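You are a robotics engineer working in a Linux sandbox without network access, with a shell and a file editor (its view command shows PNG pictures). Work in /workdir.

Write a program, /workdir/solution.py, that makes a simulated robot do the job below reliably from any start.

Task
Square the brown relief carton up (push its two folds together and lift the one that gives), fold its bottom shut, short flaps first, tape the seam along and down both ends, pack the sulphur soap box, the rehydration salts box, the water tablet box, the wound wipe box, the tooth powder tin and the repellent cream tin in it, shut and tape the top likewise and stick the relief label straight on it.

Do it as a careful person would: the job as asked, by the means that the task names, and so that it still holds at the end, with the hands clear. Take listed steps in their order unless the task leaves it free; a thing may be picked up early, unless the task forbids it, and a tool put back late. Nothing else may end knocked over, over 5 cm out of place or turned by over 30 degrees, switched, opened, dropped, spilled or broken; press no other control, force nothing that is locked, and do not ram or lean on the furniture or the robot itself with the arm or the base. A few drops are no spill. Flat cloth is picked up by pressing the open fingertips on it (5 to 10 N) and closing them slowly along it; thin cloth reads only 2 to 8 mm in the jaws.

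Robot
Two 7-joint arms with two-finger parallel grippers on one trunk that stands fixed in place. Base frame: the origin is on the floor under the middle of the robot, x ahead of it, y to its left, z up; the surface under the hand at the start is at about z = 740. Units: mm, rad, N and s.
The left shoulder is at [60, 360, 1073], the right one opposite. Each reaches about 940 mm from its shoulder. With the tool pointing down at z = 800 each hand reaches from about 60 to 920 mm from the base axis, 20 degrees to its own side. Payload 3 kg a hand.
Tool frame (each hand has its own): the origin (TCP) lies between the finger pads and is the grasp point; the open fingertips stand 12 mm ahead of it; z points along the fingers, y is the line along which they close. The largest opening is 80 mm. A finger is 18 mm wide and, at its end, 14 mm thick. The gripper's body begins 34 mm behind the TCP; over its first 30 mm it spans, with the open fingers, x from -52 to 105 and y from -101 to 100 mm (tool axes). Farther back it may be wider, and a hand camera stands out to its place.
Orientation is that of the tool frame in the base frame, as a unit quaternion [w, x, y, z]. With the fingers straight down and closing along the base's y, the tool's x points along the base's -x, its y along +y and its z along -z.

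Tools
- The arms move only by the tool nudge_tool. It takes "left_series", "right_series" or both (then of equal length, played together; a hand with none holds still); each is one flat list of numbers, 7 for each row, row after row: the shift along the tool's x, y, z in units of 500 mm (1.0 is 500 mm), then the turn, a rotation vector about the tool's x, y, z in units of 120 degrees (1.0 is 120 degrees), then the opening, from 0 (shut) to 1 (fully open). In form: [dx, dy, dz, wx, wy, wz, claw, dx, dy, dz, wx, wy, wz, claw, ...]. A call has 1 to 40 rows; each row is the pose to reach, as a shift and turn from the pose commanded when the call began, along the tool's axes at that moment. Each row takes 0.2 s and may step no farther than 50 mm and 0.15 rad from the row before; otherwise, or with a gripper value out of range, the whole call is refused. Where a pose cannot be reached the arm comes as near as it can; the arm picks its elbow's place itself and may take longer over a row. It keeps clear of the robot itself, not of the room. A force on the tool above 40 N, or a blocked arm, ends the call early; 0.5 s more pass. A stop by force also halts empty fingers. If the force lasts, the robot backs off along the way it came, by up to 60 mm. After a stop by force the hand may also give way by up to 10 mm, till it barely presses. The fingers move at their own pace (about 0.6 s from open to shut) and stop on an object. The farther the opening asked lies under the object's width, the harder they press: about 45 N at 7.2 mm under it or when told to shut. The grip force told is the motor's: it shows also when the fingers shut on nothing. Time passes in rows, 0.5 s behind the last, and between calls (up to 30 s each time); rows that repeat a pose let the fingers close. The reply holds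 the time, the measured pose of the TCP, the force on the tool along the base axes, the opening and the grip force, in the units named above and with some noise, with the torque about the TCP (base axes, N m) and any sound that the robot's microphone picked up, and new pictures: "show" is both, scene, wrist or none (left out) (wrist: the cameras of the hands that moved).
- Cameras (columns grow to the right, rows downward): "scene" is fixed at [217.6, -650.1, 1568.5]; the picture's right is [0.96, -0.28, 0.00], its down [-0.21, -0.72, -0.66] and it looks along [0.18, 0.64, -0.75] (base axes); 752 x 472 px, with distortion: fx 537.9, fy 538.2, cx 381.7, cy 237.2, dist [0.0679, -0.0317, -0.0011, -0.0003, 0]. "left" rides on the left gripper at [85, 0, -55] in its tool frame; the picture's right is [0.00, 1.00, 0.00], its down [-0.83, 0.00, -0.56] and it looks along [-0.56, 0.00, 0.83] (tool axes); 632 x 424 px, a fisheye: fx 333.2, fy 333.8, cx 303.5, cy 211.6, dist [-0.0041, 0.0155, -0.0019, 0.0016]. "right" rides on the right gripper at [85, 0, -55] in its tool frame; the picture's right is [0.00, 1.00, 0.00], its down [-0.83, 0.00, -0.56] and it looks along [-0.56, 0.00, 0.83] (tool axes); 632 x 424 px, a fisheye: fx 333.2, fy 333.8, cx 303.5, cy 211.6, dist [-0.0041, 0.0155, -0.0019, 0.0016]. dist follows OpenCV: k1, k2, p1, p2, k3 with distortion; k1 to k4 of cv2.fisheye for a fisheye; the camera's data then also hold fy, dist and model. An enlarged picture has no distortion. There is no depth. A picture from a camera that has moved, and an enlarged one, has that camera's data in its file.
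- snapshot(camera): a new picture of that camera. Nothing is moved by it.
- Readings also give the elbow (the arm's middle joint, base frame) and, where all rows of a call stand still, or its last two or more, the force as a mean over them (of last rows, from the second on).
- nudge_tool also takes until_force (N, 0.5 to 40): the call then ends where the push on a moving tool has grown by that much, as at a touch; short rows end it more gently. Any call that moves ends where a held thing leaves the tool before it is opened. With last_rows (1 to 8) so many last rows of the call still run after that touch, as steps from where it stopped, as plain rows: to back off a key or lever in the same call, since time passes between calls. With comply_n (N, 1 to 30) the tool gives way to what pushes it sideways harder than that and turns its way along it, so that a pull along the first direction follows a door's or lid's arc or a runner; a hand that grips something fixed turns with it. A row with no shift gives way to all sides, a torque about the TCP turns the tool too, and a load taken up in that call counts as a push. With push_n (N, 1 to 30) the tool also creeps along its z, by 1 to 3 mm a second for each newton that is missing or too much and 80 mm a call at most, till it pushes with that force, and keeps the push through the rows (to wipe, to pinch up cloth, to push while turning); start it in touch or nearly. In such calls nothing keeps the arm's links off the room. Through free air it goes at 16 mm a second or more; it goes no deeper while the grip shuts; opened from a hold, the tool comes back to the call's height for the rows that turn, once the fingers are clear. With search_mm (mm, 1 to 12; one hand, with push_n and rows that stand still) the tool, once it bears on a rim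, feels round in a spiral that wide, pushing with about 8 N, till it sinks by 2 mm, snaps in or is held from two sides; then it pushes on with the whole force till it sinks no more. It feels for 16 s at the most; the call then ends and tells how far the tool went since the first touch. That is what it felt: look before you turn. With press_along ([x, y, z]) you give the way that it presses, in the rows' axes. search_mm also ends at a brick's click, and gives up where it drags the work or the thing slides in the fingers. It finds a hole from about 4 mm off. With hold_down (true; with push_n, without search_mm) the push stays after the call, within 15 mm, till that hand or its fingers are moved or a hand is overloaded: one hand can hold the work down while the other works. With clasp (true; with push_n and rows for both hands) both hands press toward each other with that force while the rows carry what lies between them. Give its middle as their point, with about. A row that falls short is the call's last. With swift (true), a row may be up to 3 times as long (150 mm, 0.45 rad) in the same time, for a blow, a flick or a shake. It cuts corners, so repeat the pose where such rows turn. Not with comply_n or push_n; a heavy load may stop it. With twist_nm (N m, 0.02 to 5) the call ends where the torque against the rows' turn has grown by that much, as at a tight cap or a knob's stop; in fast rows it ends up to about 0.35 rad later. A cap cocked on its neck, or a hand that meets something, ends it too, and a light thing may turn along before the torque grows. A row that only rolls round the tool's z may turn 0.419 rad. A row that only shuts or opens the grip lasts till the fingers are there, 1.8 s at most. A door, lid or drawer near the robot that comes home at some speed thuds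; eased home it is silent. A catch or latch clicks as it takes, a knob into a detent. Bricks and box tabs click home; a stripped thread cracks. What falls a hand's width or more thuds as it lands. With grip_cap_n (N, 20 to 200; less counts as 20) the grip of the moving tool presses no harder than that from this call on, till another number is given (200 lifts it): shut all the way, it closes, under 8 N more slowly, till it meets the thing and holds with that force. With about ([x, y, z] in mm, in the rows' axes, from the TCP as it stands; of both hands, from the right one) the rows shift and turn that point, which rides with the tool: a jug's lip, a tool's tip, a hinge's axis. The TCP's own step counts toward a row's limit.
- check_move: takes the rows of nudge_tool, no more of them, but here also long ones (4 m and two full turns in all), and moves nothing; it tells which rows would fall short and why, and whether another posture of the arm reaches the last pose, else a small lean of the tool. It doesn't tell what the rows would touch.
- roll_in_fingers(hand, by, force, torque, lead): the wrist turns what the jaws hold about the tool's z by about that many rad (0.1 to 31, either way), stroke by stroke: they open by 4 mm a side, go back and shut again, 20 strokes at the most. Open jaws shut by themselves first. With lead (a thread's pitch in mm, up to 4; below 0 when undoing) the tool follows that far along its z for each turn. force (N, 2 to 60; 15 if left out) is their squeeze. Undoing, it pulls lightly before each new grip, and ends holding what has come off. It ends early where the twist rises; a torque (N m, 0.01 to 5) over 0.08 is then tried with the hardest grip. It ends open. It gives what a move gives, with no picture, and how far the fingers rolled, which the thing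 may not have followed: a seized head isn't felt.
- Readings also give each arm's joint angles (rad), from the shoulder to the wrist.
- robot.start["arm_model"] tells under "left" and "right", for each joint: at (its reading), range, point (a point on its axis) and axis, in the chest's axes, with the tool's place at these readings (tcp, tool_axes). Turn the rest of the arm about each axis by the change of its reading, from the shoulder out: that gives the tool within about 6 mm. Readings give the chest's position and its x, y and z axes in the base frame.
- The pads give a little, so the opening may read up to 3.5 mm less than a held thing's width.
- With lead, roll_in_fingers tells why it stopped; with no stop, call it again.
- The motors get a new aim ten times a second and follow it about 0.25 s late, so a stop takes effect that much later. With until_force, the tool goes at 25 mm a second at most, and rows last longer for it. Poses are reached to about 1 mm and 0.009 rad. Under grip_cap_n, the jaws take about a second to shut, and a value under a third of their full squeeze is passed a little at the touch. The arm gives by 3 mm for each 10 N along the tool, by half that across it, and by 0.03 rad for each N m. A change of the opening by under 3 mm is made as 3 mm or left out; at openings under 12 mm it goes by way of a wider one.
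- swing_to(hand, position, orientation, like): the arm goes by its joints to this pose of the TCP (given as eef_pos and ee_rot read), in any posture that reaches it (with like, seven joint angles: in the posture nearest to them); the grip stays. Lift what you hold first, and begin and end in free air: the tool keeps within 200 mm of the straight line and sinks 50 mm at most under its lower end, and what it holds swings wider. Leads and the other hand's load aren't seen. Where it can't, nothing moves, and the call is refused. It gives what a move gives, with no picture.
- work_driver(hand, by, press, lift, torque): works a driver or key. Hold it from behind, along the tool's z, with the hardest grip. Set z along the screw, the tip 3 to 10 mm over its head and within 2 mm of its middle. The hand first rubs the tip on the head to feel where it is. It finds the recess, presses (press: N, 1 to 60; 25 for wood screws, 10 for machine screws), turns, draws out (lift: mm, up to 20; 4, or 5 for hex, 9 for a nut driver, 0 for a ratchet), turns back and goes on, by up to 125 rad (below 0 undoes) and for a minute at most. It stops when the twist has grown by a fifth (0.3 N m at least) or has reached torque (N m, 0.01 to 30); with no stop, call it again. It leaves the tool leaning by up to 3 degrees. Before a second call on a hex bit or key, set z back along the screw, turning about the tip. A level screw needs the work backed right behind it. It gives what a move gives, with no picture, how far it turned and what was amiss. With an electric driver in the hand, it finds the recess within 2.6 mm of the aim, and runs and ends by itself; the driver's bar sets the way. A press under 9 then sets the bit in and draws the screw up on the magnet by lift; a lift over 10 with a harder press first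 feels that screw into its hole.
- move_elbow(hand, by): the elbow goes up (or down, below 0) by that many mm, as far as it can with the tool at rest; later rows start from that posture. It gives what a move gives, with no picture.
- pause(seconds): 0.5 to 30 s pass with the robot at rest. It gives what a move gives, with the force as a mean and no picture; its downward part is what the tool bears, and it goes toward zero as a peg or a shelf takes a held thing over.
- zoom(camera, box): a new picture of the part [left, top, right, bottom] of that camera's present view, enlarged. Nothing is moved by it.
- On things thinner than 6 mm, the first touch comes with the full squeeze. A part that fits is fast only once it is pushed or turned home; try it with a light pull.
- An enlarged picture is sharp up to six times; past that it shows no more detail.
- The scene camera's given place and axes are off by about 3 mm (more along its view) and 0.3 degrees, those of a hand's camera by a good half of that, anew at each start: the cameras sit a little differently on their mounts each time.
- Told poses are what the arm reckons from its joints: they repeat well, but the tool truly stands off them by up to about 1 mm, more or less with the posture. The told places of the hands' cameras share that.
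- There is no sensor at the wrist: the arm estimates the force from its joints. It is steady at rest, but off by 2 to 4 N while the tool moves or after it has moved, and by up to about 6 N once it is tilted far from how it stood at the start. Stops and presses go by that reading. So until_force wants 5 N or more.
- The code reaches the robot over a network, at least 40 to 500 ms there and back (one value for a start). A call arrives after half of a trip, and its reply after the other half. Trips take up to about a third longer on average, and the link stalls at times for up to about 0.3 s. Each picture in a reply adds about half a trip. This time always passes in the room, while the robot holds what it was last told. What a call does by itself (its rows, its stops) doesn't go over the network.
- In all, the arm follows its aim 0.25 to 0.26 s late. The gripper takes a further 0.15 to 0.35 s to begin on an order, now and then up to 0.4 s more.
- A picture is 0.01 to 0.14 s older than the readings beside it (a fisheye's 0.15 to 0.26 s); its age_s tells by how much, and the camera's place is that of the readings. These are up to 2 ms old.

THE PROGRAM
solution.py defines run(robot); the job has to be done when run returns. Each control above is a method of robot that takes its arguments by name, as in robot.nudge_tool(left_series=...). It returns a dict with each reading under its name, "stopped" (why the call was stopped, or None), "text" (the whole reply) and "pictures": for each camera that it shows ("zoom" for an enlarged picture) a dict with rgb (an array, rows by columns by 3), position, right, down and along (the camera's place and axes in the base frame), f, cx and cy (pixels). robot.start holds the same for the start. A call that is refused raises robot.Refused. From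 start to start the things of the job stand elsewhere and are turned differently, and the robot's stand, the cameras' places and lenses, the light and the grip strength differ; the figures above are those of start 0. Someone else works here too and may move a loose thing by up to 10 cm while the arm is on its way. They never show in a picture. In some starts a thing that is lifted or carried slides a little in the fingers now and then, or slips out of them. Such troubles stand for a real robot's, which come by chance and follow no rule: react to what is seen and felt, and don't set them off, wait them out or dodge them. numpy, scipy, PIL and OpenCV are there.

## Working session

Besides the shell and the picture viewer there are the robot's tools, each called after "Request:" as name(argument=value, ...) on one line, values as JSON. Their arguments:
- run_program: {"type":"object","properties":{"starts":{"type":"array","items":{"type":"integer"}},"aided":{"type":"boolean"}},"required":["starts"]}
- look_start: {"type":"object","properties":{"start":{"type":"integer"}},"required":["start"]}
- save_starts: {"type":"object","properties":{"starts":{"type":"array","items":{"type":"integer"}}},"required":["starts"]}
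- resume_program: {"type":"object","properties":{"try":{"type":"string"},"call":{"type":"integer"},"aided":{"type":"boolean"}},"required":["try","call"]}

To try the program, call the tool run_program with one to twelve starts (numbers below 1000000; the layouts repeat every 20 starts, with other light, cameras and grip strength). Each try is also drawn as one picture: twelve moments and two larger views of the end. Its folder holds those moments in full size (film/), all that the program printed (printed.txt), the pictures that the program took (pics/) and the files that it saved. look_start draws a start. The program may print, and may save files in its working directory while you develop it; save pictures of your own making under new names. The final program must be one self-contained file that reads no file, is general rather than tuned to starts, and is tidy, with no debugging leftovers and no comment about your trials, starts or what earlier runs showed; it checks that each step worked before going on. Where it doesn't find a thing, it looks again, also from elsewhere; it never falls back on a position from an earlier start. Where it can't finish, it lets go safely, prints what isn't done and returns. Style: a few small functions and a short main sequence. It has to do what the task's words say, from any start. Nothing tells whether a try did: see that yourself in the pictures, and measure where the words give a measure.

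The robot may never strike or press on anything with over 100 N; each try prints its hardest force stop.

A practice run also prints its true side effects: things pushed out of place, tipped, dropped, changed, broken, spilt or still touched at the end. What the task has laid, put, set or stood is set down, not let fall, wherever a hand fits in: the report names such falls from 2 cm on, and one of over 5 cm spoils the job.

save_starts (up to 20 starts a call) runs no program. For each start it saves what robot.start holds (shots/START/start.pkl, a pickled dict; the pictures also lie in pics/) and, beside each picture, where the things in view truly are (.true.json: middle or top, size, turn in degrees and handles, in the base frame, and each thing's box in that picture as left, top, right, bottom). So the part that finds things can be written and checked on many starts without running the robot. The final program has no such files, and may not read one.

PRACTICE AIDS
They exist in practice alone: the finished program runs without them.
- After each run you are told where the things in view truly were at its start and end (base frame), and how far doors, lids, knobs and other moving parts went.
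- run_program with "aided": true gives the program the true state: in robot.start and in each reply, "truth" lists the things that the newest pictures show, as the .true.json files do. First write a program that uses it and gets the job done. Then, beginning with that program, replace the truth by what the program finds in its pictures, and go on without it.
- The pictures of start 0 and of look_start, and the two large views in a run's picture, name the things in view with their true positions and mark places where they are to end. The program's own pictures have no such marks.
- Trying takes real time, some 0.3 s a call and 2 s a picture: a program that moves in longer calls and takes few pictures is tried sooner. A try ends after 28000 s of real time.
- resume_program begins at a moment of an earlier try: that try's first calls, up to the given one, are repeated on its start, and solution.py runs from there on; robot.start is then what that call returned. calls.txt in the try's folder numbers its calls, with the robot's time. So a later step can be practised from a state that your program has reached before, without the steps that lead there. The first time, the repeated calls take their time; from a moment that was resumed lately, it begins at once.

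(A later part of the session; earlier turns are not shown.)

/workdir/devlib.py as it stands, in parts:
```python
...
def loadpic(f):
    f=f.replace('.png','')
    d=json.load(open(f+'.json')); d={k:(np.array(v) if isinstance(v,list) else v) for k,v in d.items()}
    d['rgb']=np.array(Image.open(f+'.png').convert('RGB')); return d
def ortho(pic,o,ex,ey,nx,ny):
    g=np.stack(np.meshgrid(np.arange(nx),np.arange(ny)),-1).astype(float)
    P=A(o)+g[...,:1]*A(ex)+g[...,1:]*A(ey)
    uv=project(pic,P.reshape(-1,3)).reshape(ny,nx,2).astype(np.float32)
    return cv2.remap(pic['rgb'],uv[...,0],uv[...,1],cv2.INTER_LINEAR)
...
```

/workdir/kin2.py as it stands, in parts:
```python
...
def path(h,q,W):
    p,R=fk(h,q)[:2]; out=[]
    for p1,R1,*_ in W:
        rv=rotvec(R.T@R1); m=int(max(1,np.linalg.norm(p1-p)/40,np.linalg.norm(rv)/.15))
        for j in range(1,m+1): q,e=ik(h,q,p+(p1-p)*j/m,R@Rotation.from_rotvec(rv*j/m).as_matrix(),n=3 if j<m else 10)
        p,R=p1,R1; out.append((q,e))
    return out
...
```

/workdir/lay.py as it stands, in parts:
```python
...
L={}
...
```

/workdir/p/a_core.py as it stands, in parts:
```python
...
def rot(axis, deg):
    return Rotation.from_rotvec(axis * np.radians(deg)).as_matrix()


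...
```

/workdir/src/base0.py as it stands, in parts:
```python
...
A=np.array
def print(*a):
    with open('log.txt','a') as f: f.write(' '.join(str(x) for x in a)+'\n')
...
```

```bash
cd /workdir; cat devlib.py kin2.py lay.py map20.py L.sh mont.py; ls runs | tail -5; ls runs/007_start0 runs/007_start0/pics shots/0 shots/0/pics; nproc; free -g
```

```text
import numpy as np, json, cv2, sys, glob
from PIL import Image
exec(open('/workdir/src/base0.py').read().split('def run(')[0].replace("def print(*a):","def _p(*a):"))
def loadpic(f):
    f=f.replace('.png','')
    d=json.load(open(f+'.json')); d={k:(np.array(v) if isinstance(v,list) else v) for k,v in d.items()}
    d['rgb']=np.array(Image.open(f+'.png').convert('RGB')); return d
def ortho(pic,o,ex,ey,nx,ny):
    g=np.stack(np.meshgrid(np.arange(nx),np.arange(ny)),-1).astype(float)
    P=A(o)+g[...,:1]*A(ex)+g[...,1:]*A(ey)
    uv=project(pic,P.reshape(-1,3)).reshape(ny,nx,2).astype(np.float32)
    return cv2.remap(pic['rgb'],uv[...,0],uv[...,1],cv2.INTER_LINEAR)
def ray(pic,u,v):
    x=(u-pic['cx'])/pic['f']; y=(v-pic['cy'])/pic.get('fy',pic['f'])
    if pic.get('model')=='fisheye':
        d=pic['dist']; td=np.hypot(x,y)+1e-9; t=td
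        for _ in range(8): t=td/(1+t*t*(d[0]+t*t*(d[1]+t*t*(d[2]+t*t*d[3]))))
        c=A([x/td*np.sin(t),y/td*np.sin(t),np.cos(t)])
    elif 'dist' in pic:
        q=cv2.undistortPoints(A([[[x,y]]]),np.eye(3),pic['dist'])[0,0]; c=unit([*q,1])
    else: c=unit([x,y,1])
    return c[0]*pic['right']+c[1]*pic['down']+c[2]*pic['along']
def onz(pic,u,v,z):
    d=ray(pic,u,v); return pic['position']+d*(z-pic['position'][2])/d[2]
def tri(obs):
    M=np.zeros((3,3));r=np.zeros(3)
    for pic,u,v in obs:
        d=ray(pic,u,v); Q=np.eye(3)-np.outer(d,d); M+=Q; r+=Q@pic['position']
    return np.linalg.solve(M,r)
import numpy as np, pickle
exec(open('p/a_core.py').read()); exec(open('p/b_cam.py').read()); exec(open('p/c_carton.py').read()); exec(open('p/d_tape.py').read())
S=pickle.load(open('/workdir/shots/3/start.pkl','rb')); M=S['arm_model']; CH=np.array(S['chest position']); A=np.array
def rod(a,t):
    K=A([[0,-a[2],a[1]],[a[2],0,-a[0]],[-a[1],a[0],0]]); return np.eye(3)+np.sin(t)*K+(1-np.cos(t))*K@K
def fk(h,q):
    m=M[h]; R=np.eye(3); t=np.zeros(3); P=[];Ax=[]
    for i in range(7):
        a=unit(m['axis'][i]); p=A(m['point'][i]); P.append(R@p+t+CH); Ax.append(R@a)
        Q=rod(a,q[i]-m['at'][i]); t=t+R@(p-Q@p); R=R@Q
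    return R@A(m['tcp'])+t+CH,R@A(m['tool_axes']).T,A(P),A(Ax)
def ik(h,q,p,R,n=30):
    q=A(q,float); lo,hi=A(M[h]['range']).T
    for _ in range(n):
        c,Rc,P,Ax=fk(h,q); e=np.r_[(p-c)/300,rotvec(R@Rc.T)]
        J=np.vstack([np.cross(Ax,c-P).T/300,Ax.T]); d=J.T@np.linalg.solve(J@J.T+1e-3*np.eye(6),e)
        q=np.clip(q+d/max(1,abs(d).max()/.3),lo,hi)
    return q,np.linalg.norm(p-fk(h,q)[0])
def path(h,q,W):
    p,R=fk(h,q)[:2]; out=[]
    for p1,R1,*_ in W:
        rv=rotvec(R.T@R1); m=int(max(1,np.linalg.norm(p1-p)/40,np.linalg.norm(rv)/.15))
        for j in range(1,m+1): q,e=ik(h,q,p+(p1-p)*j/m,R@Rotation.from_rotvec(rv*j/m).as_matrix(),n=3 if j<m else 10)
        p,R=p1,R1; out.append((q,e))
    return out
def marg(h,q):
    lo,hi=A(M[h]['range']).T; m=np.minimum(q-lo,hi-q); return f"j{m.argmin()+1}:{m.min():.2f}"
def spheres(h,q):
    c,R,P,Ax=fk(h,q); out=[]
    def seg(a,b,r): out.extend((a+(b-a)*t,r) for t in np.linspace(0,1,7))
    seg(P[1],P[2],62); seg(P[3]-Ax[3]*55,P[3]+Ax[3]*55,62); seg(P[3],P[4],58); seg(P[5]-Ax[5]*50,P[5]+Ax[5]*50,50); seg(c-R[:,2]*110,c-R[:,2]*350,46)
    seg(c-R[:,2]*65-R[:,1]*72,c-R[:,2]*65+R[:,1]*72,32); out.append((c+R@[85,0,-55],28))
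    return A([o[0] for o in out]),A([o[1] for o in out])
def clear(ql,qr):
    a,ra=spheres('left',ql); b,rb=spheres('right',qr)
    D=np.linalg.norm(a[:,None]-b[None],axis=2)-ra[:,None]-rb[None]; i,j=np.unravel_index(D.argmin(),D.shape)
    return f"{D.min():.0f}({i//7},{j//7})"
import json,glob,pickle,numpy as np
L={}
for s in range(20):
    d={}
    fs=glob.glob(f'shots/{s}/pics/*.true.json')+glob.glob(f'runs/007_start{s}/pics/*.true.json')
    for f in fs:
        for t in json.load(open(f))['things']: d.setdefault(t['name'],t)
    for f in glob.glob(f'runs/0*_start{s}/truth.json'): d.update(json.load(open(f)))
    L[s]=d
if __name__=='__main__':
  for s,d in L.items():
    f=lambda n:(f"{d[n]['centre'][0]:4.0f},{d[n]['centre'][1]:4.0f},{d[n]['yaw']:4.0f}" if n in d else '      -       ')
    g=lambda n:(f"{d[n]['centre'][0]:4.0f},{d[n]['centre'][1]:4.0f}" if n in d else '    -    ')
    print(f'{s:2d} C',f('brown relief carton'),'G',f('red tape gun'),'F',f('label feeder'),'L',f('carton leaflet'),'|',' '.join(g(n) for n in('sulphur soap box','rehydration salts box','water tablet box','wound wipe box','tooth powder tin','repellent cream tin')))
from devlib import *
ims=[]
for s in range(20):
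    d=f'runs/007_start{s}' if s<10 else f'runs/034_start{s}'
    l,r=loadpic(d+'/pics/002_left'),loadpic(d+'/pics/002_right')
    k=4; o=[1000,550,740]; nx,ny=1550//k,850//k
    a,b=[ortho(p,o,[0,-k,0],[-k,0,0],nx,ny) for p in(l,r)]
    c=(550+60)//k; a[:,c:]=b[:,c:]; a=np.ascontiguousarray(a)
    for x in(200,400,600,800): cv2.line(a,(0,(1000-x)//k),(nx,(1000-x)//k),(255,255,0),1)
    for y in(400,0,-400,-800): cv2.line(a,((550-y)//k,0),((550-y)//k,ny),(255,255,0),1)
    cv2.putText(a,str(s),(3,20),0,.7,(255,255,255),2); ims.append(a)
Image.fromarray(np.vstack([np.hstack(ims[i:i+4]) for i in range(0,20,4)])).save('v/m1.png')
#!/bin/bash
d=$(ls -d /workdir/runs/* | tail -1); echo $d; cat $d/log.txt | cut -c1-${1:-260}
import sys,numpy as np
from PIL import Image,ImageDraw
def mont(files,out,cols=2,w=None):
    ims=[Image.open(f).convert('RGB') for f in files]
    if w: ims=[i.resize((w,int(i.height*w/i.width)),Image.LANCZOS) for i in ims]
    W=max(i.width for i in ims);H=max(i.height for i in ims)
    rows=(len(ims)+cols-1)//cols
    M=Image.new('RGB',(W*cols,H*rows))
    for k,(i,f) in enumerate(zip(ims,files)):
        d=ImageDraw.Draw(i); d.text((3,3),f.split('/')[-1],fill=(255,255,0))
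        M.paste(i,(k%cols*W,k//cols*H))
    M.save(out)
if __name__=='__main__':
    import os
    if os.path.exists('/workdir/v/m.png'): os.remove('/workdir/v/m.png')
    a=sys.argv[1:]; cols=int(a[0]); w=int(a[1]); mont(a[2:],'/workdir/v/m.png',cols,w or None)
055_start8
056_start8
057_start8
058_start8
059_start8
runs/007_start0:
calls.txt
film
film.png
log.txt
pics
printed.txt
solution.py
truth.json

runs/007_start0/pics:
000_left.json
000_left.png
000_right.json
000_right.png
000_scene.json
000_scene.png
002_left.json
002_left.png
002_right.json
002_right.png
002_scene.json
002_scene.png

shots/0:
pics
start.pkl

shots/0/pics:
000_left.json
000_left.png
000_left.true.json
000_right.json
000_right.png
000_right.true.json
000_scene.json
000_scene.png
000_scene.true.json
2
               total        used        free      shared  buff/cache   available
Mem:               3           0           3           0           0           3
Swap:              0           0           0
```

```bash
cd /workdir; for n in 015 021; do echo "#### $n"; sed -n '/^def main/,$p' runs/${n}_start8/solution.py; done; for n in 035 039; do echo "#### $n"; sed -n '/^def main/,$p' runs/${n}_start8/solution.py;  done; cat src/e3.py; python3 -c "
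import json
for t in json.load(open('runs/007_start8/pics/002_right.true.json')) if __import__('os').path.exists('runs/007_start8/pics/002_right.true.json') else []: print(t)
" | cut -c1-260 | head -30
```

```text
#### 015
def main(b):
    b.move(right=([403,-330,900],down(90),80),left=([353,-60,960],down(-90),45))
    b.move(right=([403,-330,780],None))
    b.move(right=([403,-330,755],None),step=3,until_force=6)
    p=b.cmd['right'][0]+[0,0,-2]
    b.move(right=[(p,None)]*3+[(p+[-55,-10,0],None)],step=10)
    b.move(right=(p+[-50,0,130],None),show='scene'); parts(b)
    c=T(b,'brown relief carton'); Rc=rot(Z,c['yaw']+90); o=A([*c['centre'][:2],740])
    P=lambda u,v,z:o+Rc@A([u,v,z])
    RL=Rc@down(-90); RR=Rc@down(90)
    b.move(left=(P(0,125,160),RL,45),right=(P(0,-315,160),RR,45))
    b.move(left=(P(0,125,30),RL),right=(P(0,-315,30),RR))
    b.move(left=(P(0,125,13),RL),right=(P(0,-315,13.5),RR),step=10)
    b.move(left=(P(0,112,13),RL),right=(P(0,-303,13.5),RR),step=3)
    def arc(t,c,be=0,d=0,s=0,h=7):
        return (P(0,s-110-(190-d)*cd(t)-9*cd(be)+c,h+(190-d)*sd(t)+9*sd(be)),Rc@rot(X,-be)@down(90))
    def lf(v,al=0,z=1):
        R=Rc@rot(X,-al)@down(-90)
        return (P(0,v,z+9*sd(al))-R@A([-9,0,12]),R)
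    b.move(left=(P(0,111,13),RL),right=[arc(t,8) for t in (4,6,8,10)])
    b.move(left=(P(0,117,13),RL),right=[arc(t,c) for t,c in ((13,7),(16,6),(20,4),(25,2),(30,1))])
    b.move(left=(P(0,119,13),RL),right=[arc(t,0) for t in range(35,51,5)],show='scene'); parts(b)
    K=[(52,8,5,-10),(55,16,10,-25),(58,24,15,-45),(62,30,20,-65),(66,35,22,-80),(70,35,22,-95)]
    b.move(left=[lf(110+s,al,2) for t,be,al,s in K],right=[arc(t,0,be,0,s,h=4) for t,be,al,s in K],step=12,show='scene'); parts(b)
    s=-95
    b.move(right=[arc(70,0,35,3,s,h=3)]*3,show='scene'); parts(b)
    b.move(left=[lf(130+s,22,2)],right=[arc(t,0,35,3,s,h=3) for t in (72,74,76,78)],show='scene'); parts(b)
    b.move(left=[lf(220+s,22,60),(P(0,330,250),RL)],show='scene'); parts(b)
    for T1 in (100,125,145):
        T0={100:80,125:104,145:129}[T1]
        b.move(right=[arc(t,0,35,3,s,h=3) for t in range(T0,T1+1,4)],show='scene'); parts(b)
    b.move(right=[arc(t,0,35,-3,s,h=3) for t in range(140,70,-5)],show='scene'); parts(b)
    b.move(right=(P(0,-400,260),RR),show='scene'); parts(b)
#### 021
def main(b):
    see(b)
    c=T(b,'brown relief carton'); th=T(b,'brown relief carton right wall')['now']
    Rc=rot(Z,c['yaw']+90); o=A([*c['centre'][:2],740])
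    P=lambda u,v,z:o+Rc@A([u,v,z])
    v0=-135/np.tan(np.radians(th))
    def hands(mid,Q,gap,al=90,g=60):
        out={}
        for h,s in(('left',1),('right',-1)):
            R=Q@rot(X,-s*al)@down(s*90)
            out[h]=(mid+Q@A([0,s*gap/2,0])-R[:,2]*12,R,g)
        return out
    mid=P(0,v0,135); Q=Rc@rot(Y,-90)
    b.move(left=(mid+[0,180,120],down(0)),right=(mid+[0,-180,120],down(0)))
    b.move(**hands(mid+[0,0,100],Q,280)); J(b)
    b.move(**hands(mid,Q,270),show='scene'); J(b); parts(b)
    b.move(**hands(mid,Q,232),step=8,show='scene'); parts(b)
    b.move(**hands(mid,Q,218),step=3,show='scene'); parts(b)
    b.move(**hands(mid+[0,0,70],Q,218),step=15,show='scene'); parts(b)
    b.move(**hands(mid+[0,0,70],Rc,218),show='scene'); parts(b); J(b)
    dz=mid[2]+70-881
    b.move(**hands(mid+[0,0,70-dz],Rc,218),step=8,show='scene'); parts(b)
    b.move(**hands(mid+[0,0,70-dz],Rc,280),step=8,show='scene'); parts(b)
    b.move(**hands(mid+[0,0,200],Rc,400))
    b.move(left=([400,200,1100],DOWN),right=([400,-600,1100],DOWN),show='scene'); parts(b); J(b)
#### 035
def main(a):
    b0=Place(451,-290,-90.7); b1=Place(470,-295,28-180+180)
    b0=Place(451,-290,89.3)
    def pin(b,dz=0,g=0): return (b(0,97,186.5+75+dz),b.R@down(0),g)
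    W=[Place(*(b0.o+(b1.o-b0.o)*t)[:2],b0.yaw+(b1.yaw-b0.yaw)*t) for t in np.linspace(0,1,12)]
    a.go(right=[pin(b,1) for b in W]); box=b1
    a.go(right=[pin(box,0,60)]*4+[pin(box,80,60)],show='scene'); parts(a)
    def push(f,al,rho=58,out=0):
        W={}
        for h,s in HANDS:
            R=rot(X,-s*al)@down(-s*90)
            W[h]=box.tips(vec(0,s*(97+out-rho*sin(f)+3*cos(f)),186.5+rho*cos(f)+5*sin(f))+np.clip((90-f-al),-9,9)*R[:,0],R,50)
        return W
    def go(K,**kw):
        W=[push(*k) for k in K]
        a.go(left=[w['left'] for w in W],right=[w['right'] for w in W],show='scene',**kw); parts(a)
    go([(0,10,170,40),(0,25,62,30)]); J(a)
    go([(f,25) for f in [*range(0,91,10),93]]); a.wait(25)
    go([(70,25),(45,25),(30,25,80),(0,10,170,40)]); J(a)
    gun=Place(427,-651,2)
    R=rot(X,-20)@down(0)
    a.go(left=box.tips((-80,0,330),down(0),80),right=gun_grip(gun,300,60)); J(a)
    a.go(right=[gun_grip(gun,50)]); a.go(right=gun_grip(gun),step=15); a.grip('right',0)
    a.go(right=gun_grip(gun,40),step=10); a.go(right=gun_grip(gun,250)); J(a)
    a.go(left=box.tips((-80,0,194),down(0)),step=20)
    a.press('left',[(None,None,None)]*8,-Z,14,hold_down=True,show='scene'); parts(a); J(a)
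    top=189
    a.go(right=[roller_at(box,140,top+20,0,-230),roller_at(box,145,top-55,0,-130),roller_at(box,135,top-55,0)],show='scene'); J(a); parts(a,more=['gun'])
#### 039
def main(a):
    box=Place(476,-291,28); top=189.5; gun=Place(427,-651,2)
    a.aim['left']=(*a.pose('left'),30)
    G=lambda x,z,t,y=0:roller_at(box,x,top+z,t,y)
    a.go(left=[a.shifted('left',60*Z),box.tips((40,150,350),rot(X,-20)@down(-90),60)])
    a.go(right=[G(-150,30,20),G(-60,30,0,-200),gun_grip(gun,200),gun_grip(gun,20)])
    a.go(right=gun_grip(gun,1),step=5); a.grip('right',60); a.go(right=gun_grip(gun,200),show='scene'); parts(a,more=['gun']); J(a)
    peek(a,'scene',box(-50,0,170),90)
    b0=box.moved(turn=-28)
    a.go(left=b0.tips((0,170,350),down(-90)),right=b0.tips((0,-170,350),down(90)))
    both(a,[clasp(b0,330,170,-180,-40),clasp(b0,300,170,-180,-15),clasp(box,260,150,-180,-15),clasp(box,135,125,-180,-15)],show='scene'); J(a); parts(a)
    both(a,[clasp(box,135,92,-180,-15)],step=5,show='scene'); parts(a)
    both(a,[clasp(box,200,92,-180,-15)],step=15,show='scene'); parts(a)
    both(a,[clasp(box,200,92,-180,0)],show='scene'); parts(a)
    both(a,[clasp(box,200,92,r,0) for r in (-135,-90)],show='scene'); parts(a); J(a)
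    both(a,[clasp(box,200,92,r,0) for r in (-45,0)],show='scene'); parts(a); J(a)
    both(a,[clasp(box,200,92,0,25)],show='scene'); parts(a); J(a)
    both(a,[clasp(box,70,92,0,25)],step=20,show='scene'); parts(a); J(a)
def main(a):
    box=Place(474,-291,28); top=189.5
    a.aim['left']=(*a.pose('left'),80)
    G=lambda x,z,t,y=0:roller_at(box,x,top+z,t,y)
    def rol(p,R,*_): 
        Rg=R@GUN_GRIP[1].T; return (box.local(p-Rg@(GUN_GRIP[0]-ROLLER))-[0,0,top])
    def rep(): log('      aim',rol(*a.aim['right']).round(1),'meas',rol(*a.pose('right')).round(1),'F',(box.R.T@a.force('right')).round(1),'M',(box.R.T@vec(*a.now['right_torque'])).round(2))
    def st(way,step=8,**kw):
        a.go(right=[G(*w) for w in way],step=step,**kw); rep()
    def pr(way,d,N,step=8,**kw):
        a.press('right',[G(*w) for w in way],box.R@d,N,step=step,**kw); rep(); return rol(*a.aim['right'])
    st([(40,10,0,-220),(140,-55,-5,-140),(128,-55,-10)],40)
    x=pr([(128,-55,-10)]*8,-X,5)[0]
    x=pr([(x,-8,-10)],-X,5,5)[0]
    st([(x+2,4,-10),(x+1,12,-10),(x-4,16,-10),(104,16,-5),(102,15,0)])
    z=pr([(102,15,0)]*6+[(80,15,0)],-Z,8,5)[2]
    a.go(left=[box.tips((-80,0,top+30),down(0)),box.tips((-40,170,top+100),rot(X,-20)@down(0))])
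    z=pr([(-60,z,3)],-Z,8)[2]
    R=rot(X,-20)@down(-90)
    a.go(left=[box.tips((85,150,top+70),R,30),box.tips((80,30,top+40),R,30)])
    a.go(left=box.tips((80,30,top+8),R),step=10)
    a.press('left',[(None,None,None)]*8,-Z,14,hold_down=True)
    z=pr([(-104,z,3)],-Z,8,5)[2]
    st([(-106,z+8,3),(-110,z+8,46),(-120,z+4,46),(-125,2,46),(-125,-6,46)],show='scene')
    x=pr([(-125,-6,46)]*6,X,5)[0]
    x=pr([(x,-55,46)],X,5,5,show='both')[0]; J(a); parts(a,more=['gun'])
    for t in (40,35,30): st([(x,-55,t)],show='scene')
    st([(-150,-55,30)],show='scene'); parts(a,more=['gun','tape'])
```

```bash
cd /workdir; python3 mont.py 2 0 runs/007_start8/pics/002_left.png runs/007_start8/pics/002_right.png runs/007_start8/pics/002_scene.png runs/007_start3/pics/002_right.png; python3 lay.py; python3 - <<E
import json
d=json.load(open('runs/007_start8/truth.json'))
for k,v in d.items(): print(json.dumps(v)[:330])
E
```

```text
 0 C  465, -46, -77 G  439,-458,   0 F  568, 159,-101 L       -        |  277, 136  439, 288  438, 141  310, 265  489, 393  588, 337
 1 C  435,-172, -69 G       -        F  481,  63, -82 L       -        |  281, 138  449, 249  356, 186  327,  39  361, 314  643, 242
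 2 C  474,-235, -77 G       -        F  683, -25, -92 L       -        |  457, 142  481,  11  581, 120  442, -72  666,  91  728, 169
 3 C  403, -85, -90 G  427,-501,   2 F  544, 116, -90 L  757,-180, -90 |  290, 134  424, 316  286, 251  397, 193  543, 265  629, 251
 4 C  419,-103, -78 G  579,-460, -22 F       -        L       -        |  507, 180  381, 215  541, 299  458,  77  673, 247  759, 245
 5 C  608, -55,-125 G  616,-495,  -2 F  710, 172, -87 L       -        |  442, 136  575, 217  455, 317  585, 325  568, 133  714, 349
 6 C  471,-220, -70 G       -        F  666,   1,-103 L       -        |  389,  59  509,  73  388, 179  517, -34  718, 177  639, 122
 7 C  403, -85, -90 G  427,-501,   2 F  544, 116, -90 L  757,-180, -90 |  428, 329  383, 220  270, 140  401,  85  337, 305  646, 223
 8 C  403,-235, -90 G       -        F  544, -34, -90 L  757,-330, -90 |  279, -74  400,  62  271, 114  604, 161  418, 173  504, 170
 9 C  503,-135, -90 G  527,-551,   2 F  644,  66, -90 L  857,-230, -90 |  462, 265  531, 170  424, 130  452,  12  566, 250  664, 230
10 C  463,-234, -61 G       -        F  613,  16, -82 L       -        |  334, -41  566, 240  351, 184  458, 172  400,  43  672, 155
11 C  376,-173, -92 G  427,-551,   2 F  544,  66, -90 L  757,-230, -90 |  291,  48  373, 207  249, 248  373,  17  618, 247  496, 250
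12 C  436,-162,-105 G       -        F  536,  60, -88 L  772,-321,-101 |  505, 200  337, 177  254, 208  309,  56  648, 189  421, 210
13 C  499,-118, -80 G  537,-512, -16 F  656, 103, -81 L       -        |  387,  60  722, 307  386, 143  536,  74  534, 289  521, 176
14 C  543, -70, -82 G  604,-487,  30 F  661, 179, -75 L       -        |  427, 424  501, 317  416, 283  517, 197  652, 412  611, 332
15 C  530,-264, -79 G       -        F       -        L       -        |  396,-105  766, 114  514, 139  490, -62  489, 224  605, 232
16 C  644, -76, -95 G  577,-501,   2 F  694, 116, -90 L       -        |  534,  99  445, 315  413, 216  596, 334  714, 231  731, 310
17 C  387,-175, -90 G  427,-601,   2 F  544,  16, -90 L  757,-280, -90 |  297, 211  501, 220  307,  50  411, 142  292, 140  548, 134
18 C  528,-201, -65 G       -        F       -        L       -        |  488, 115  755, 233  507, 254  603,  31  610, 198  790, 125
19 C  601,-200,-100 G  613,-582,  12 F       -        L       -        |  514,  -3  614, -23  674, 210  609,  98  481,  86  803, 138
{"name": "brown relief carton", "centre": [403.0, -235.0, 742.0], "size": [220.0, 91.0, 4.0], "yaw": -90.0, "tilt": 0, "foot_top_z": [740.0, 743.0]}
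{"name": "sulphur soap box", "centre": [279.0, -74.0, 754.0], "size": [78.0, 48.0, 28.0], "yaw": 87.0, "tilt": 0, "foot_top_z": [740.0, 768.0]}
{"name": "brown relief carton inside", "top": [363.0, -235.0, 838.0], "size": [208.0, 178.0], "yaw": -90.0}
{"name": "rehydration salts box", "centre": [400.0, 62.0, 756.0], "size": [72.0, 48.0, 32.0], "yaw": -102.0, "tilt": 0, "foot_top_z": [740.0, 772.0]}
{"name": "water tablet box", "centre": [271.0, 114.0, 752.0], "size": [70.0, 42.0, 24.0], "yaw": 140.0, "tilt": 0, "foot_top_z": [740.0, 764.0]}
{"name": "wound wipe box", "centre": [604.0, 161.0, 755.0], "size": [66.0, 50.0, 30.0], "yaw": -171.0, "tilt": 0, "foot_top_z": [740.0, 770.0]}
{"name": "tooth powder tin", "centre": [418.0, 173.0, 757.0], "size": [46.0, 46.0, 34.0], "yaw": -168.0, "tilt": 0, "foot_top_z": [740.0, 774.0]}
{"name": "repellent cream tin", "centre": [504.0, 170.0, 754.0], "size": [50.0, 50.0, 28.0], "yaw": 111.0, "tilt": 0, "foot_top_z": [740.0, 768.0]}
{"name": "relief label", "centre": [516.0, -34.0, 815.0], "size": [91.0, 110.0, 0.0], "yaw": -90.0, "tilt": 0, "foot_top_z": [814.0, 816.0]}
{"name": "carton leaflet", "centre": [757.0, -330.0, 873.0], "size": [420.0, 193.0, 265.0], "yaw": -90.0, "tilt": 0, "foot_top_z": [740.0, 1005.0]}
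{"name": "label feeder", "centre": [544.0, -34.0, 777.0], "size": [120.0, 118.0, 75.0], "yaw": -90.0, "tilt": 0, "foot_top_z": [740.0, 815.0]}
{"name": "brown relief carton back top flap", "centre": [497.0, -425.0, 752.0], "handles": [[537.0, -425.0, 752.0]], "moves": "turns", "axis": [0.0, 1.0, 0.0], "pivot": [449.0, -425.0, 752.0], "now": 0.0, "shut_open": [90.0, 0.0]}
{"name": "brown relief carton left top flap", "centre": [493.0, -220.0, 749.0], "handles": [[533.0, -220.0, 749.0]], "moves": "turns", "axis": [0.0, 1.0, -0.03], "pivot": [445.0, -220.0, 749.0], "now": 0.0, "shut_open": [90.0, 0.0]}
{"name": "brown relief carton right top flap", "centre": [493.0, -440.0, 745.0], "handles": [[533.0, -440.0, 745.0]], "moves": "turns", "axis": [0.0, -1.0, 0.03], "pivot": [445.0, -440.0, 745.0], "now": -0.0, "shut_open": [90.0, 0.0]}
{"name": "brown relief carton front top flap", "centre": [497.0, -235.0, 742.0], "handles": [[537.0, -235.0, 742.0]], "moves": "turns", "axis": [0.0, -1.0, 0.0], "pivot": [449.0, -235.0, 742.0], "now": 0.0, "shut_open": [90.0, 0.0]}
{"name": "brown relief carton back wall", "centre": [403.0, -425.0, 752.0], "moves": "turns", "axis": [-1.0, 0.0, 0.0], "pivot": [403.0, -535.0, 750.0], "now": 178.0, "shut_open": [90.0, 0.0]}
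{"name": "brown relief carton left wall", "centre": [403.0, -220.0, 749.0], "moves": "turns", "axis": [-1.0, 0.0, 0.0], "pivot": [403.0, -315.0, 751.0], "now": 2.0, "shut_open": [90.0, 0.0]}
{"name": "brown relief carton right wall", "centre": [403.0, -440.0, 745.0], "moves": "turns", "axis": [-1.0, 0.0, 0.0], "pivot": [403.0, -345.0, 743.0], "now": 2.0, "shut_open": [90.0, 0.0]}
```

View /workdir/v/m.png

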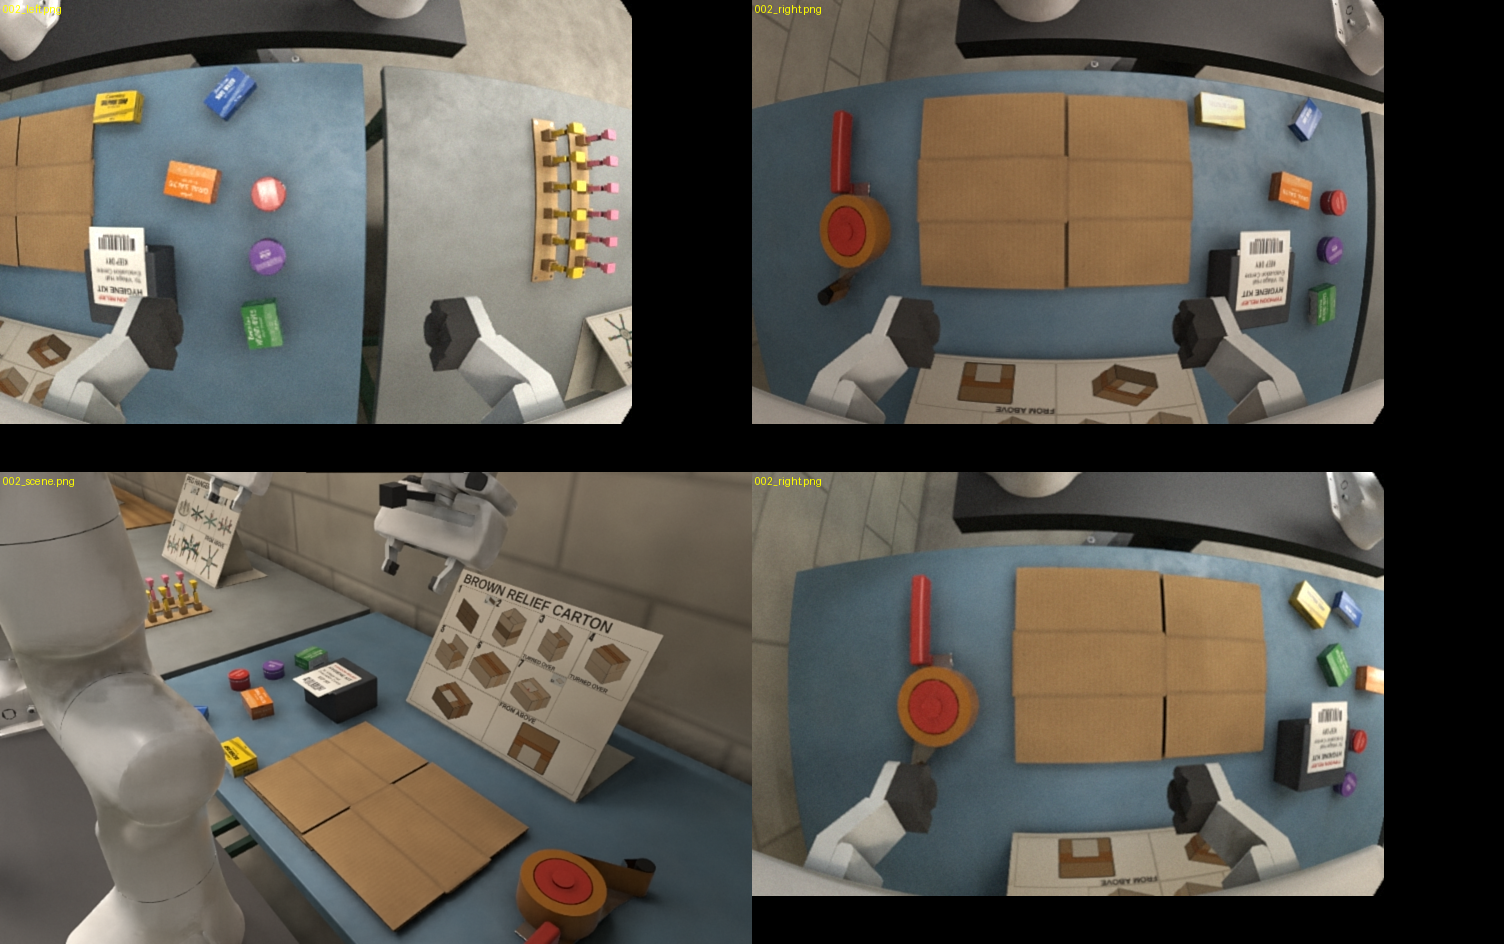

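```bash
cd /workdir; python3 map20.py
```

```text
(no output)
```

View /workdir/v/m1.png

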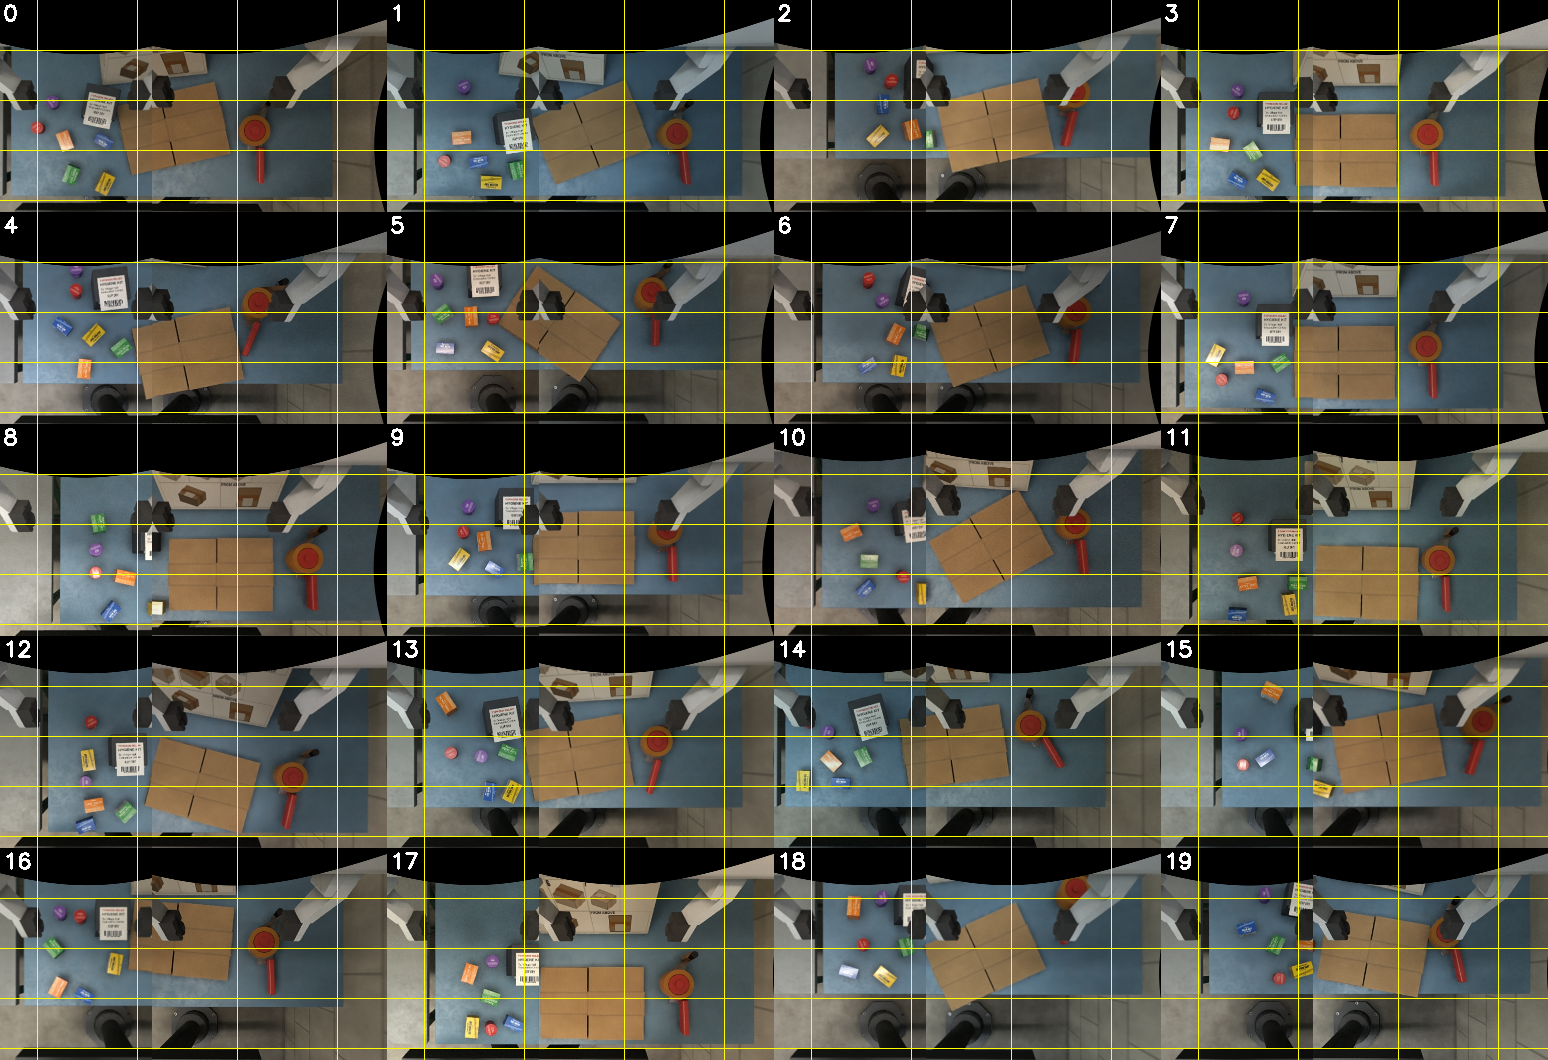

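```bash
cd /workdir; for n in 016 017 018 019; do echo "#### $n"; sed -n '/^def main/,$p' runs/${n}_start8/solution.py | head -30; done | cut -c1-170; cat runs/020_start8/log.txt | cut -c1-200 | tail -12; cat runs/019_start8/calls.txt | tail -12 | cut -c1-100
```

```text
#### 016
def main(b):
    o=A([357,-246,740.]); Rc=rot(Z,-1)
    P=lambda u,v,z:o+Rc@A([u,v,z])
    RL=Rc@down(-90); RR=Rc@down(90)
    def dia(t,g,al,ar,vb,c=0,zb=0):
        g0=np.degrees(np.arctan2(190*sd(t),220+190*cd(t))); e=max(0,g0-g)
        L=A([vb+220*cd(e),zb+2+220*sd(e)]); R=A([vb-190*cd(t-e),zb+2+190*sd(t-e)])
        l=(P(0,L[0]+(9-c)*cd(al),L[1]-9*sd(al)+11),Rc@rot(X,-al)@down(-90))
        r=(P(0,R[0]-(9-c)*cd(ar),R[1]-9*sd(ar)+5),Rc@rot(X,ar)@down(90))
        return l,r
    def go(K,**kw):
        W=[dia(*k) for k in K]
        b.move(left=[w[0] for w in W],right=[w[1] for w in W],show='scene',**kw); parts(b)
    go([(t,11,0,0,-110-(t-30)*.7) for t in range(33,76,4)])
    go([(t,11,(t-75)*.3,(t-75)*.15,-110-(t-30)*.7) for t in range(78,111,4)])
    go([(t,11,(t-75)*.3,(t-75)*.15,-110-(t-30)*.7) for t in range(114,131,4)])
    go([(t,11,(t-75)*.3,(t-75)*.15,-110-(t-30)*.7) for t in range(134,143,4)])
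    go([(t,11,(t-75)*.3,(t-75)*.15,-110-(t-30)*.7) for t in range(138,113,-4)])
    go([(t,11,(t-75)*.3,(t-75)*.15,-110-(t-30)*.7) for t in range(110,93,-4)])
    go([(t,11,(t-75)*.3,(t-75)*.15,-110-(t-30)*.7) for t in range(90,73,-4)])
    go([(t,11,0,0,-110-(t-30)*.7) for t in range(70,53,-4)])
    b.move(left=(P(0,150,280),RL),right=(P(0,-350,280),RR),show='scene'); parts(b)
#### 017
def main(b):
    o=A([357,-246,740.]); Rc=rot(Z,-1)
    P=lambda u,v,z:o+Rc@A([u,v,z])
    RL=Rc@down(-90); RR=Rc@down(90)
    def dia(t,g,al,ar,vb,c=0,zb=0):
        g0=np.degrees(np.arctan2(190*sd(t),220+190*cd(t))); e=max(0,g0-g)
        L=A([vb+220*cd(e),zb+2+220*sd(e)]); R=A([vb-190*cd(t-e),zb+2+190*sd(t-e)])
        l=(P(0,L[0]+(9-c)*cd(al),L[1]-9*sd(al)+11),Rc@rot(X,-al)@down(-90))
        r=(P(0,R[0]-(9-c)*cd(ar),R[1]-9*sd(ar)+5),Rc@rot(X,ar)@down(90))
        return l,r
    def go(K,**kw):
        W=[dia(*k) for k in K]
        b.move(left=[w[0] for w in W],right=[w[1] for w in W],show='scene',**kw); parts(b)
    for a,c in ((126,110),(106,98),(94,86),(82,74),(70,62),(58,50)):
        go([(t,11,max(0,t-75)*.3,max(0,t-75)*.15,-110-(t-30)*.7) for t in range(a,c-1,-4)])
    b.move(left=(P(0,150,280),RL),right=(P(0,-350,280),RR),show='scene'); parts(b)
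#### 018
def main(b):
    o=A([357,-246,740.]); Rc=rot(Z,-1)
    P=lambda u,v,z:o+Rc@A([u,v,z])
    RL=Rc@down(-90); RR=Rc@down(90)
    def dia(t,g,al,ar,vb,c=0,zb=0):
        g0=np.degrees(np.arctan2(190*sd(t),220+190*cd(t))); e=max(0,g0-g)
        L=A([vb+220*cd(e),zb+2+220*sd(e)]); R=A([vb-190*cd(t-e),zb+2+190*sd(t-e)])
        l=(P(0,L[0]+(9-c)*cd(al),L[1]-9*sd(al)+11),Rc@rot(X,-al)@down(-90))
        r=(P(0,R[0]-(9-c)*cd(ar),R[1]-9*sd(ar)+5),Rc@rot(X,ar)@down(90))
        return l,r
    def go(K,**kw):
        W=[dia(*k) for k in K]
        b.move(left=[w[0] for w in W],right=[w[1] for w in W],show='scene',**kw); parts(b)
    b.cmd['left']=(b.cmd['left'][0]-[3,6,4],b.cmd['left'][1]); b.cmd['right']=(b.cmd['right'][0]+[0,7,0],b.cmd['right'][1])
    for a,c in ((118,110),(106,98),(94,86),(82,74),(70,62),(58,50)):
        go([(t,11,max(0,t-75)*.3,max(0,t-75)*.15,-110-(t-30)*.7) for t in range(a,c-1,-4)])
    b.move(left=(P(0,150,280),RL),right=(P(0,-350,280),RR),show='scene'); parts(b)
#### 019
def main(b):
    pl,pr=b.cmd['left'][0],b.cmd['right'][0]
    b.move(left=(pl+[0,60,60],None),right=(pr+[0,-40,60],None),show='scene'); parts(b)
    b.last=b.r.pause(seconds=10); see(b)
    c=T(b,'brown relief carton'); th=T(b,'brown relief carton right wall')['now']
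    Rc=rot(Z,c['yaw']+90); o=A([*c['centre'][:2],740])
    P=lambda u,v,z:o+Rc@A([u,v,z])
    v0=-115/np.tan(np.radians(th))
    def hands(mid,Q,gap,al=90,g=80):
        out={}
        for h,s in(('left',1),('right',-1)):
            R=Q@rot(X,-s*al)@down(s*90)
            out[h]=(mid+Q@A([0,s*gap/2,0])-R[:,2]*12,R,g)
        return out
    mid=P(0,v0,115); Q=Rc@rot(Y,-90)
    b.move(left=(mid+[0,220,120],down(0)),right=(mid+[0,-220,120],down(0)))
    b.move(**hands(mid+[0,0,100],Q,330),show='scene'); J(b)
    b.move(**hands(mid,Q,300),show='scene'); J(b); parts(b)
    b.move(**hands(mid,Q,232),step=8,show='scene'); parts(b)
    b.move(**hands(mid,Q,216),step=3,show='scene'); parts(b)
    b.move(**hands(mid+[0,0,70],Q,216),step=15,show='scene'); parts(b)
    b.move(**hands(mid+[0,0,70],Rc,216),show='scene'); parts(b); J(b)
    c=T(b,'brown relief carton'); dz=c['centre'][2]-881
    b.move(**hands(mid+[0,0,70-dz],Rc,216),step=8,show='scene'); parts(b)
    b.move(**hands(mid+[0,0,70-dz],Rc,280),step=8,show='scene'); parts(b)
[64] r [353, -489, 921] e[0, 0, -1] 0.01 F[1, -2, 0] 
   T C [352.0, -357.0, 785.0] yaw -91.0 tilt 23 | fbf 0 | ftf 0 | kbf 0 | ktf 0 | kw 72 | lbf 0 | ltf 0 | lw 108 | rbf 0 | rtf -0 | rw 108
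[66] l [357, -192, 855] e[-1, 0, -1] 0.01 F[1, 0, 0] 
[66] r [352, -504, 908] e[0, 1, 0] 0.00 F[1, -1, 0] 
   T C [355.0, -347.0, 742.0] yaw -91.0 tilt 0 | fbf -0 | ftf 0 | kbf 0 | ktf 0 | kw 97 | lbf 0 | ltf 0 | lw 83 | rbf 0 | rtf -0 | rw 83
[68] l [358, -132, 916] e[0, 0, 0] 0.01 F[1, 0, -2] 
[68] r [352, -545, 968] e[-1, 0, 0] 0.00 F[0, 0, -1] 
   T C [355.0, -347.0, 742.0] yaw -91.0 tilt 0 | kbf 0 | ktf 0 | kw 97 | lbf 0 | ltf 0 | lw 83 | rbf 0 | rtf -0 | rw 83
   T C [355.0, -347.0, 742.0] yaw -91.0 tilt 0 | kbf 0 | ktf 0 | kw 97 | lbf 0 | ltf 0 | lw 83 | rbf 0 | rtf -0 | rw 83
   T C [355.0, -347.0, 742.0] yaw -91.0 tilt 0 | kbf 0 | ktf 0 | kw 97 | lbf 0 | ltf 0 | lw 83 | rbf 0 | rtf -0 | rw 83
   T C [355.0, -347.0, 742.0] yaw -91.0 tilt 0 | kbf 0 | ktf 0 | kw 97 | lbf 0 | ltf 0 | lw 83 | rbf 0 | rtf -0 | rw 83
   T C [355.0, -347.0, 742.0] yaw -91.0 tilt 0 | kbf 0 | ktf 0 | kw 97 | lbf 0 | ltf 0 | lw 83 | rbf 0 | rtf -0 | rw 83
13 30.0 s nudge_tool
14 31.9 s nudge_tool
15 33.3 s nudge_tool
16 34.7 s nudge_tool
17 36.2 s nudge_tool
18 37.6 s nudge_tool
19 48.5 s pause
20 48.7 s snapshot
21 52.4 s nudge_tool
22 55.9 s nudge_tool
23 57.5 s nudge_tool
24 57.8 s snapshot
```

```bash
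cd /workdir; cat > cstat.py <<'E'
from devlib import *
from lay import L
np.set_printoptions(precision=2,suppress=True,linewidth=200)
names=['sulphur soap box','rehydration salts box','water tablet box','wound wipe box','tooth powder tin','repellent cream tin']
for s in range(20):
    d=f'runs/007_start{s}' if s<10 else f'runs/034_start{s}'
    l,r=loadpic(d+'/pics/002_left'),loadpic(d+'/pics/002_right')
    def col(p,c,h=12):
        o=ortho(p,[c[0]-h,c[1]-h,c[2]],[1,0,0],[0,1,0],2*h,2*h).reshape(-1,3)
        hsv=cv2.cvtColor(o[None],cv2.COLOR_RGB2HSV_FULL)[0].astype(float)
        k=hsv[:,1]>=np.percentile(hsv[:,1],60)
        m=np.median(o[k],0).astype(np.uint8); q=cv2.cvtColor(m[None,None],cv2.COLOR_RGB2HSV_FULL)[0,0]
        return f"{q[0]*360//256 if 0 else int(q[0]*1.406):3d},{q[1]:3d},{q[2]:3d}"
    c=L[s]['brown relief carton']['centre']
    print(f'{s:2d}','T',col(r,[c[0]-20,c[1]-560,740]),'C',col(r,c),'|',' | '.join(col(l,[*L[s][n]['centre'][:2],L[s][n]['foot_top_z'][1]],16) for n in names))
E
python3 cstat.py
```

```text
 0 T 195, 56, 73 C  30,137,128 |  46,201,164 |  25,135,212 | 220,111,133 | 118, 98,133 |   4,165,175 | 274,117,116
 1 T 203,105, 78 C  37, 96,119 |  50,192,167 |  26,131,197 | 219,138,153 | 129,120,127 |   2,105,189 | 264,122,107
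 2 T 199, 67, 92 C  32,121,158 |  40,149,187 |  25,214,163 | 217,153,105 | 111,111,110 |   4,203,133 | 286,116, 97
 3 T 196, 64, 95 C  32,124,166 |  47,206,188 |  30,102,234 | 217,167,151 |  98, 69,173 |   4,187,146 | 275,114,107
 4 T 201, 81, 88 C  32,124,132 |  47,214,179 |  25,163,234 | 220,153,157 | 122,110,130 |   2,190,157 | 269,116,130
 5 T 203, 80, 73 C  32,116,121 |  40,165,193 |  25,215,197 | 262, 21,199 | 113,118,125 |   2,199,155 | 281,116,123
 6 T 199, 78, 69 C  30,125,116 |  43,215,161 |  25,205,164 | 224, 90,141 | 111,122, 98 |   4,204,144 | 282,114,107
 7 T 202, 80, 86 C  32,112,141 |  44, 96,236 |  23,133,230 | 220,125,157 | 120,103,141 |   5,130,208 | 272,117,118
 8 T 198, 56, 77 C  30,131,152 |  47,203,234 |  25,187,246 | 219,155,173 | 115,118,132 |   5,118,225 | 275,106,151
 9 T 203, 75, 85 C  30,121,146 |  44,133,215 |  26,205,175 | 222, 80,191 | 125,118,125 |   2,180,154 | 267,126,134
10 T 194, 51, 65 C  30,134,145 |  44,219,196 |  23,191,182 | 222,117,142 |  91, 70,149 |   2,185,161 | 282,112, 91
11 T 191, 67, 84 C  33,128,149 |  43,183,189 |  25,196,183 | 216,141,114 | 109,130,108 |   5,204,126 | 316, 59,130
12 T 198, 64, 76 C  30,123,143 |  44,154,194 |  26,172,215 | 220,107,170 | 119, 88,153 |   4,191,127 | 274, 85,147
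13 T 199, 70, 88 C  32,124,154 |  49,216,165 |  28,202,183 | 217,151,150 | 123,108,130 |   1,117,189 | 267, 84,158
14 T 194, 69, 78 C  33,127,131 |  54,133,201 |  29, 87,209 | 217,133,165 | 126, 83,141 | 160, 32, 48 | 260,118,132
15 T 192, 58, 79 C  30,129,146 |  49,180,200 |  28,202,172 | 220, 64,188 | 126,124,136 |   5, 88,204 | 264,119,124
16 T 198, 65, 67 C  30,130,118 |  46,187,188 |  25,135,244 | 219,133,165 | 116,104,147 |   4,190,149 | 275,114,125
17 T 188, 44, 86 C  30,137,171 |  47,142,248 |  25,162,238 | 217,115,193 | 102, 94,169 |   4,161,214 | 281,102,142
18 T 201, 88,101 C  35,109,148 |  44,132,211 |  26,192,201 | 219, 28,233 | 120,108,123 |   2,182,154 | 272,118,123
19 T 201, 84, 79 C  33,114,141 |  47,223,151 |  28,205,158 | 219,170,126 | 122,115,109 |   2,153,157 | 269,124,107
```

```bash
cd /workdir; cat > gunfit.py <<'E'
from devlib import *
from lay import L
ims=[]
for s in (3,7,11,17):
    d=f'runs/007_start{s}' if s<10 else f'runs/034_start{s}'
    r=loadpic(d+'/pics/002_right'); g=L[s]['red tape gun']
    if s==3: print(g)
    R=rot(Z,g['yaw']); k=.5
    for z in (30,62):
        if s in(11,17): continue
        o=A([*g['centre'][:2],740+z])+R@[-160,100,0]
        im=np.ascontiguousarray(ortho(r,o,R@[k,0,0],R@[0,-k,0],700,400))
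        for x in range(-150,190,50): cv2.line(im,(int((x+160)/k),0),(int((x+160)/k),400),(255,255,0) if x else (0,255,0),1)
        for y in range(-100,101,50): cv2.line(im,(0,int((100-y)/k)),(700,int((100-y)/k)),(255,255,0) if y else (0,255,0),1)
        ims.append(im)
Image.fromarray(np.vstack([np.hstack(ims[i:i+2]) for i in (0,2)])).save('v/m.png')
E
python3 gunfit.py; cat src/gun.py | head -20
```

```text
{'name': 'red tape gun', 'centre': [427.0, -501.0, 769.0], 'size': [307.0, 125.0, 58.0], 'yaw': 2.0, 'tilt': 0, 'foot_top_z': [740.0, 798.0], 'handles': [[334.0, -522.0, 769.0]]}
sd=lambda a:np.sin(np.radians(a)); cd=lambda a:np.cos(np.radians(a))
ROLLER=A([139,-52,30.])
def pickgun(b,g,ga=-45,phi=0,flip=False):
    Rg=rot(Z,g['yaw']); o=A([*g['centre'][:2],740])
    gp=A([ga,-19.5,30.]); Rt=rot(Y,-phi)@down(180 if flip else 0)
    p=o+Rg@gp; R=Rg@Rt
    b.move(right=[(p+[0,0,150],R,60),(p+[0,0,50],R)])
    b.move(right=(p,R),step=15)
    b.move(right=[(p,R,0)]*5)
    b.move(right=(p+[0,0,40],R),step=10,show='both'); parts(b,True)
    return gp,Rt
def gunpose(grip,roller,Rg):
    gp,Rt=grip
    return A(roller,float)+Rg@(gp-ROLLER),Rg@Rt
def RG(psi):
    a=A([sd(psi),0,-cd(psi)]); r=A([cd(psi),0,sd(psi)]); return np.column_stack([a,r,np.cross(a,r)])
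```

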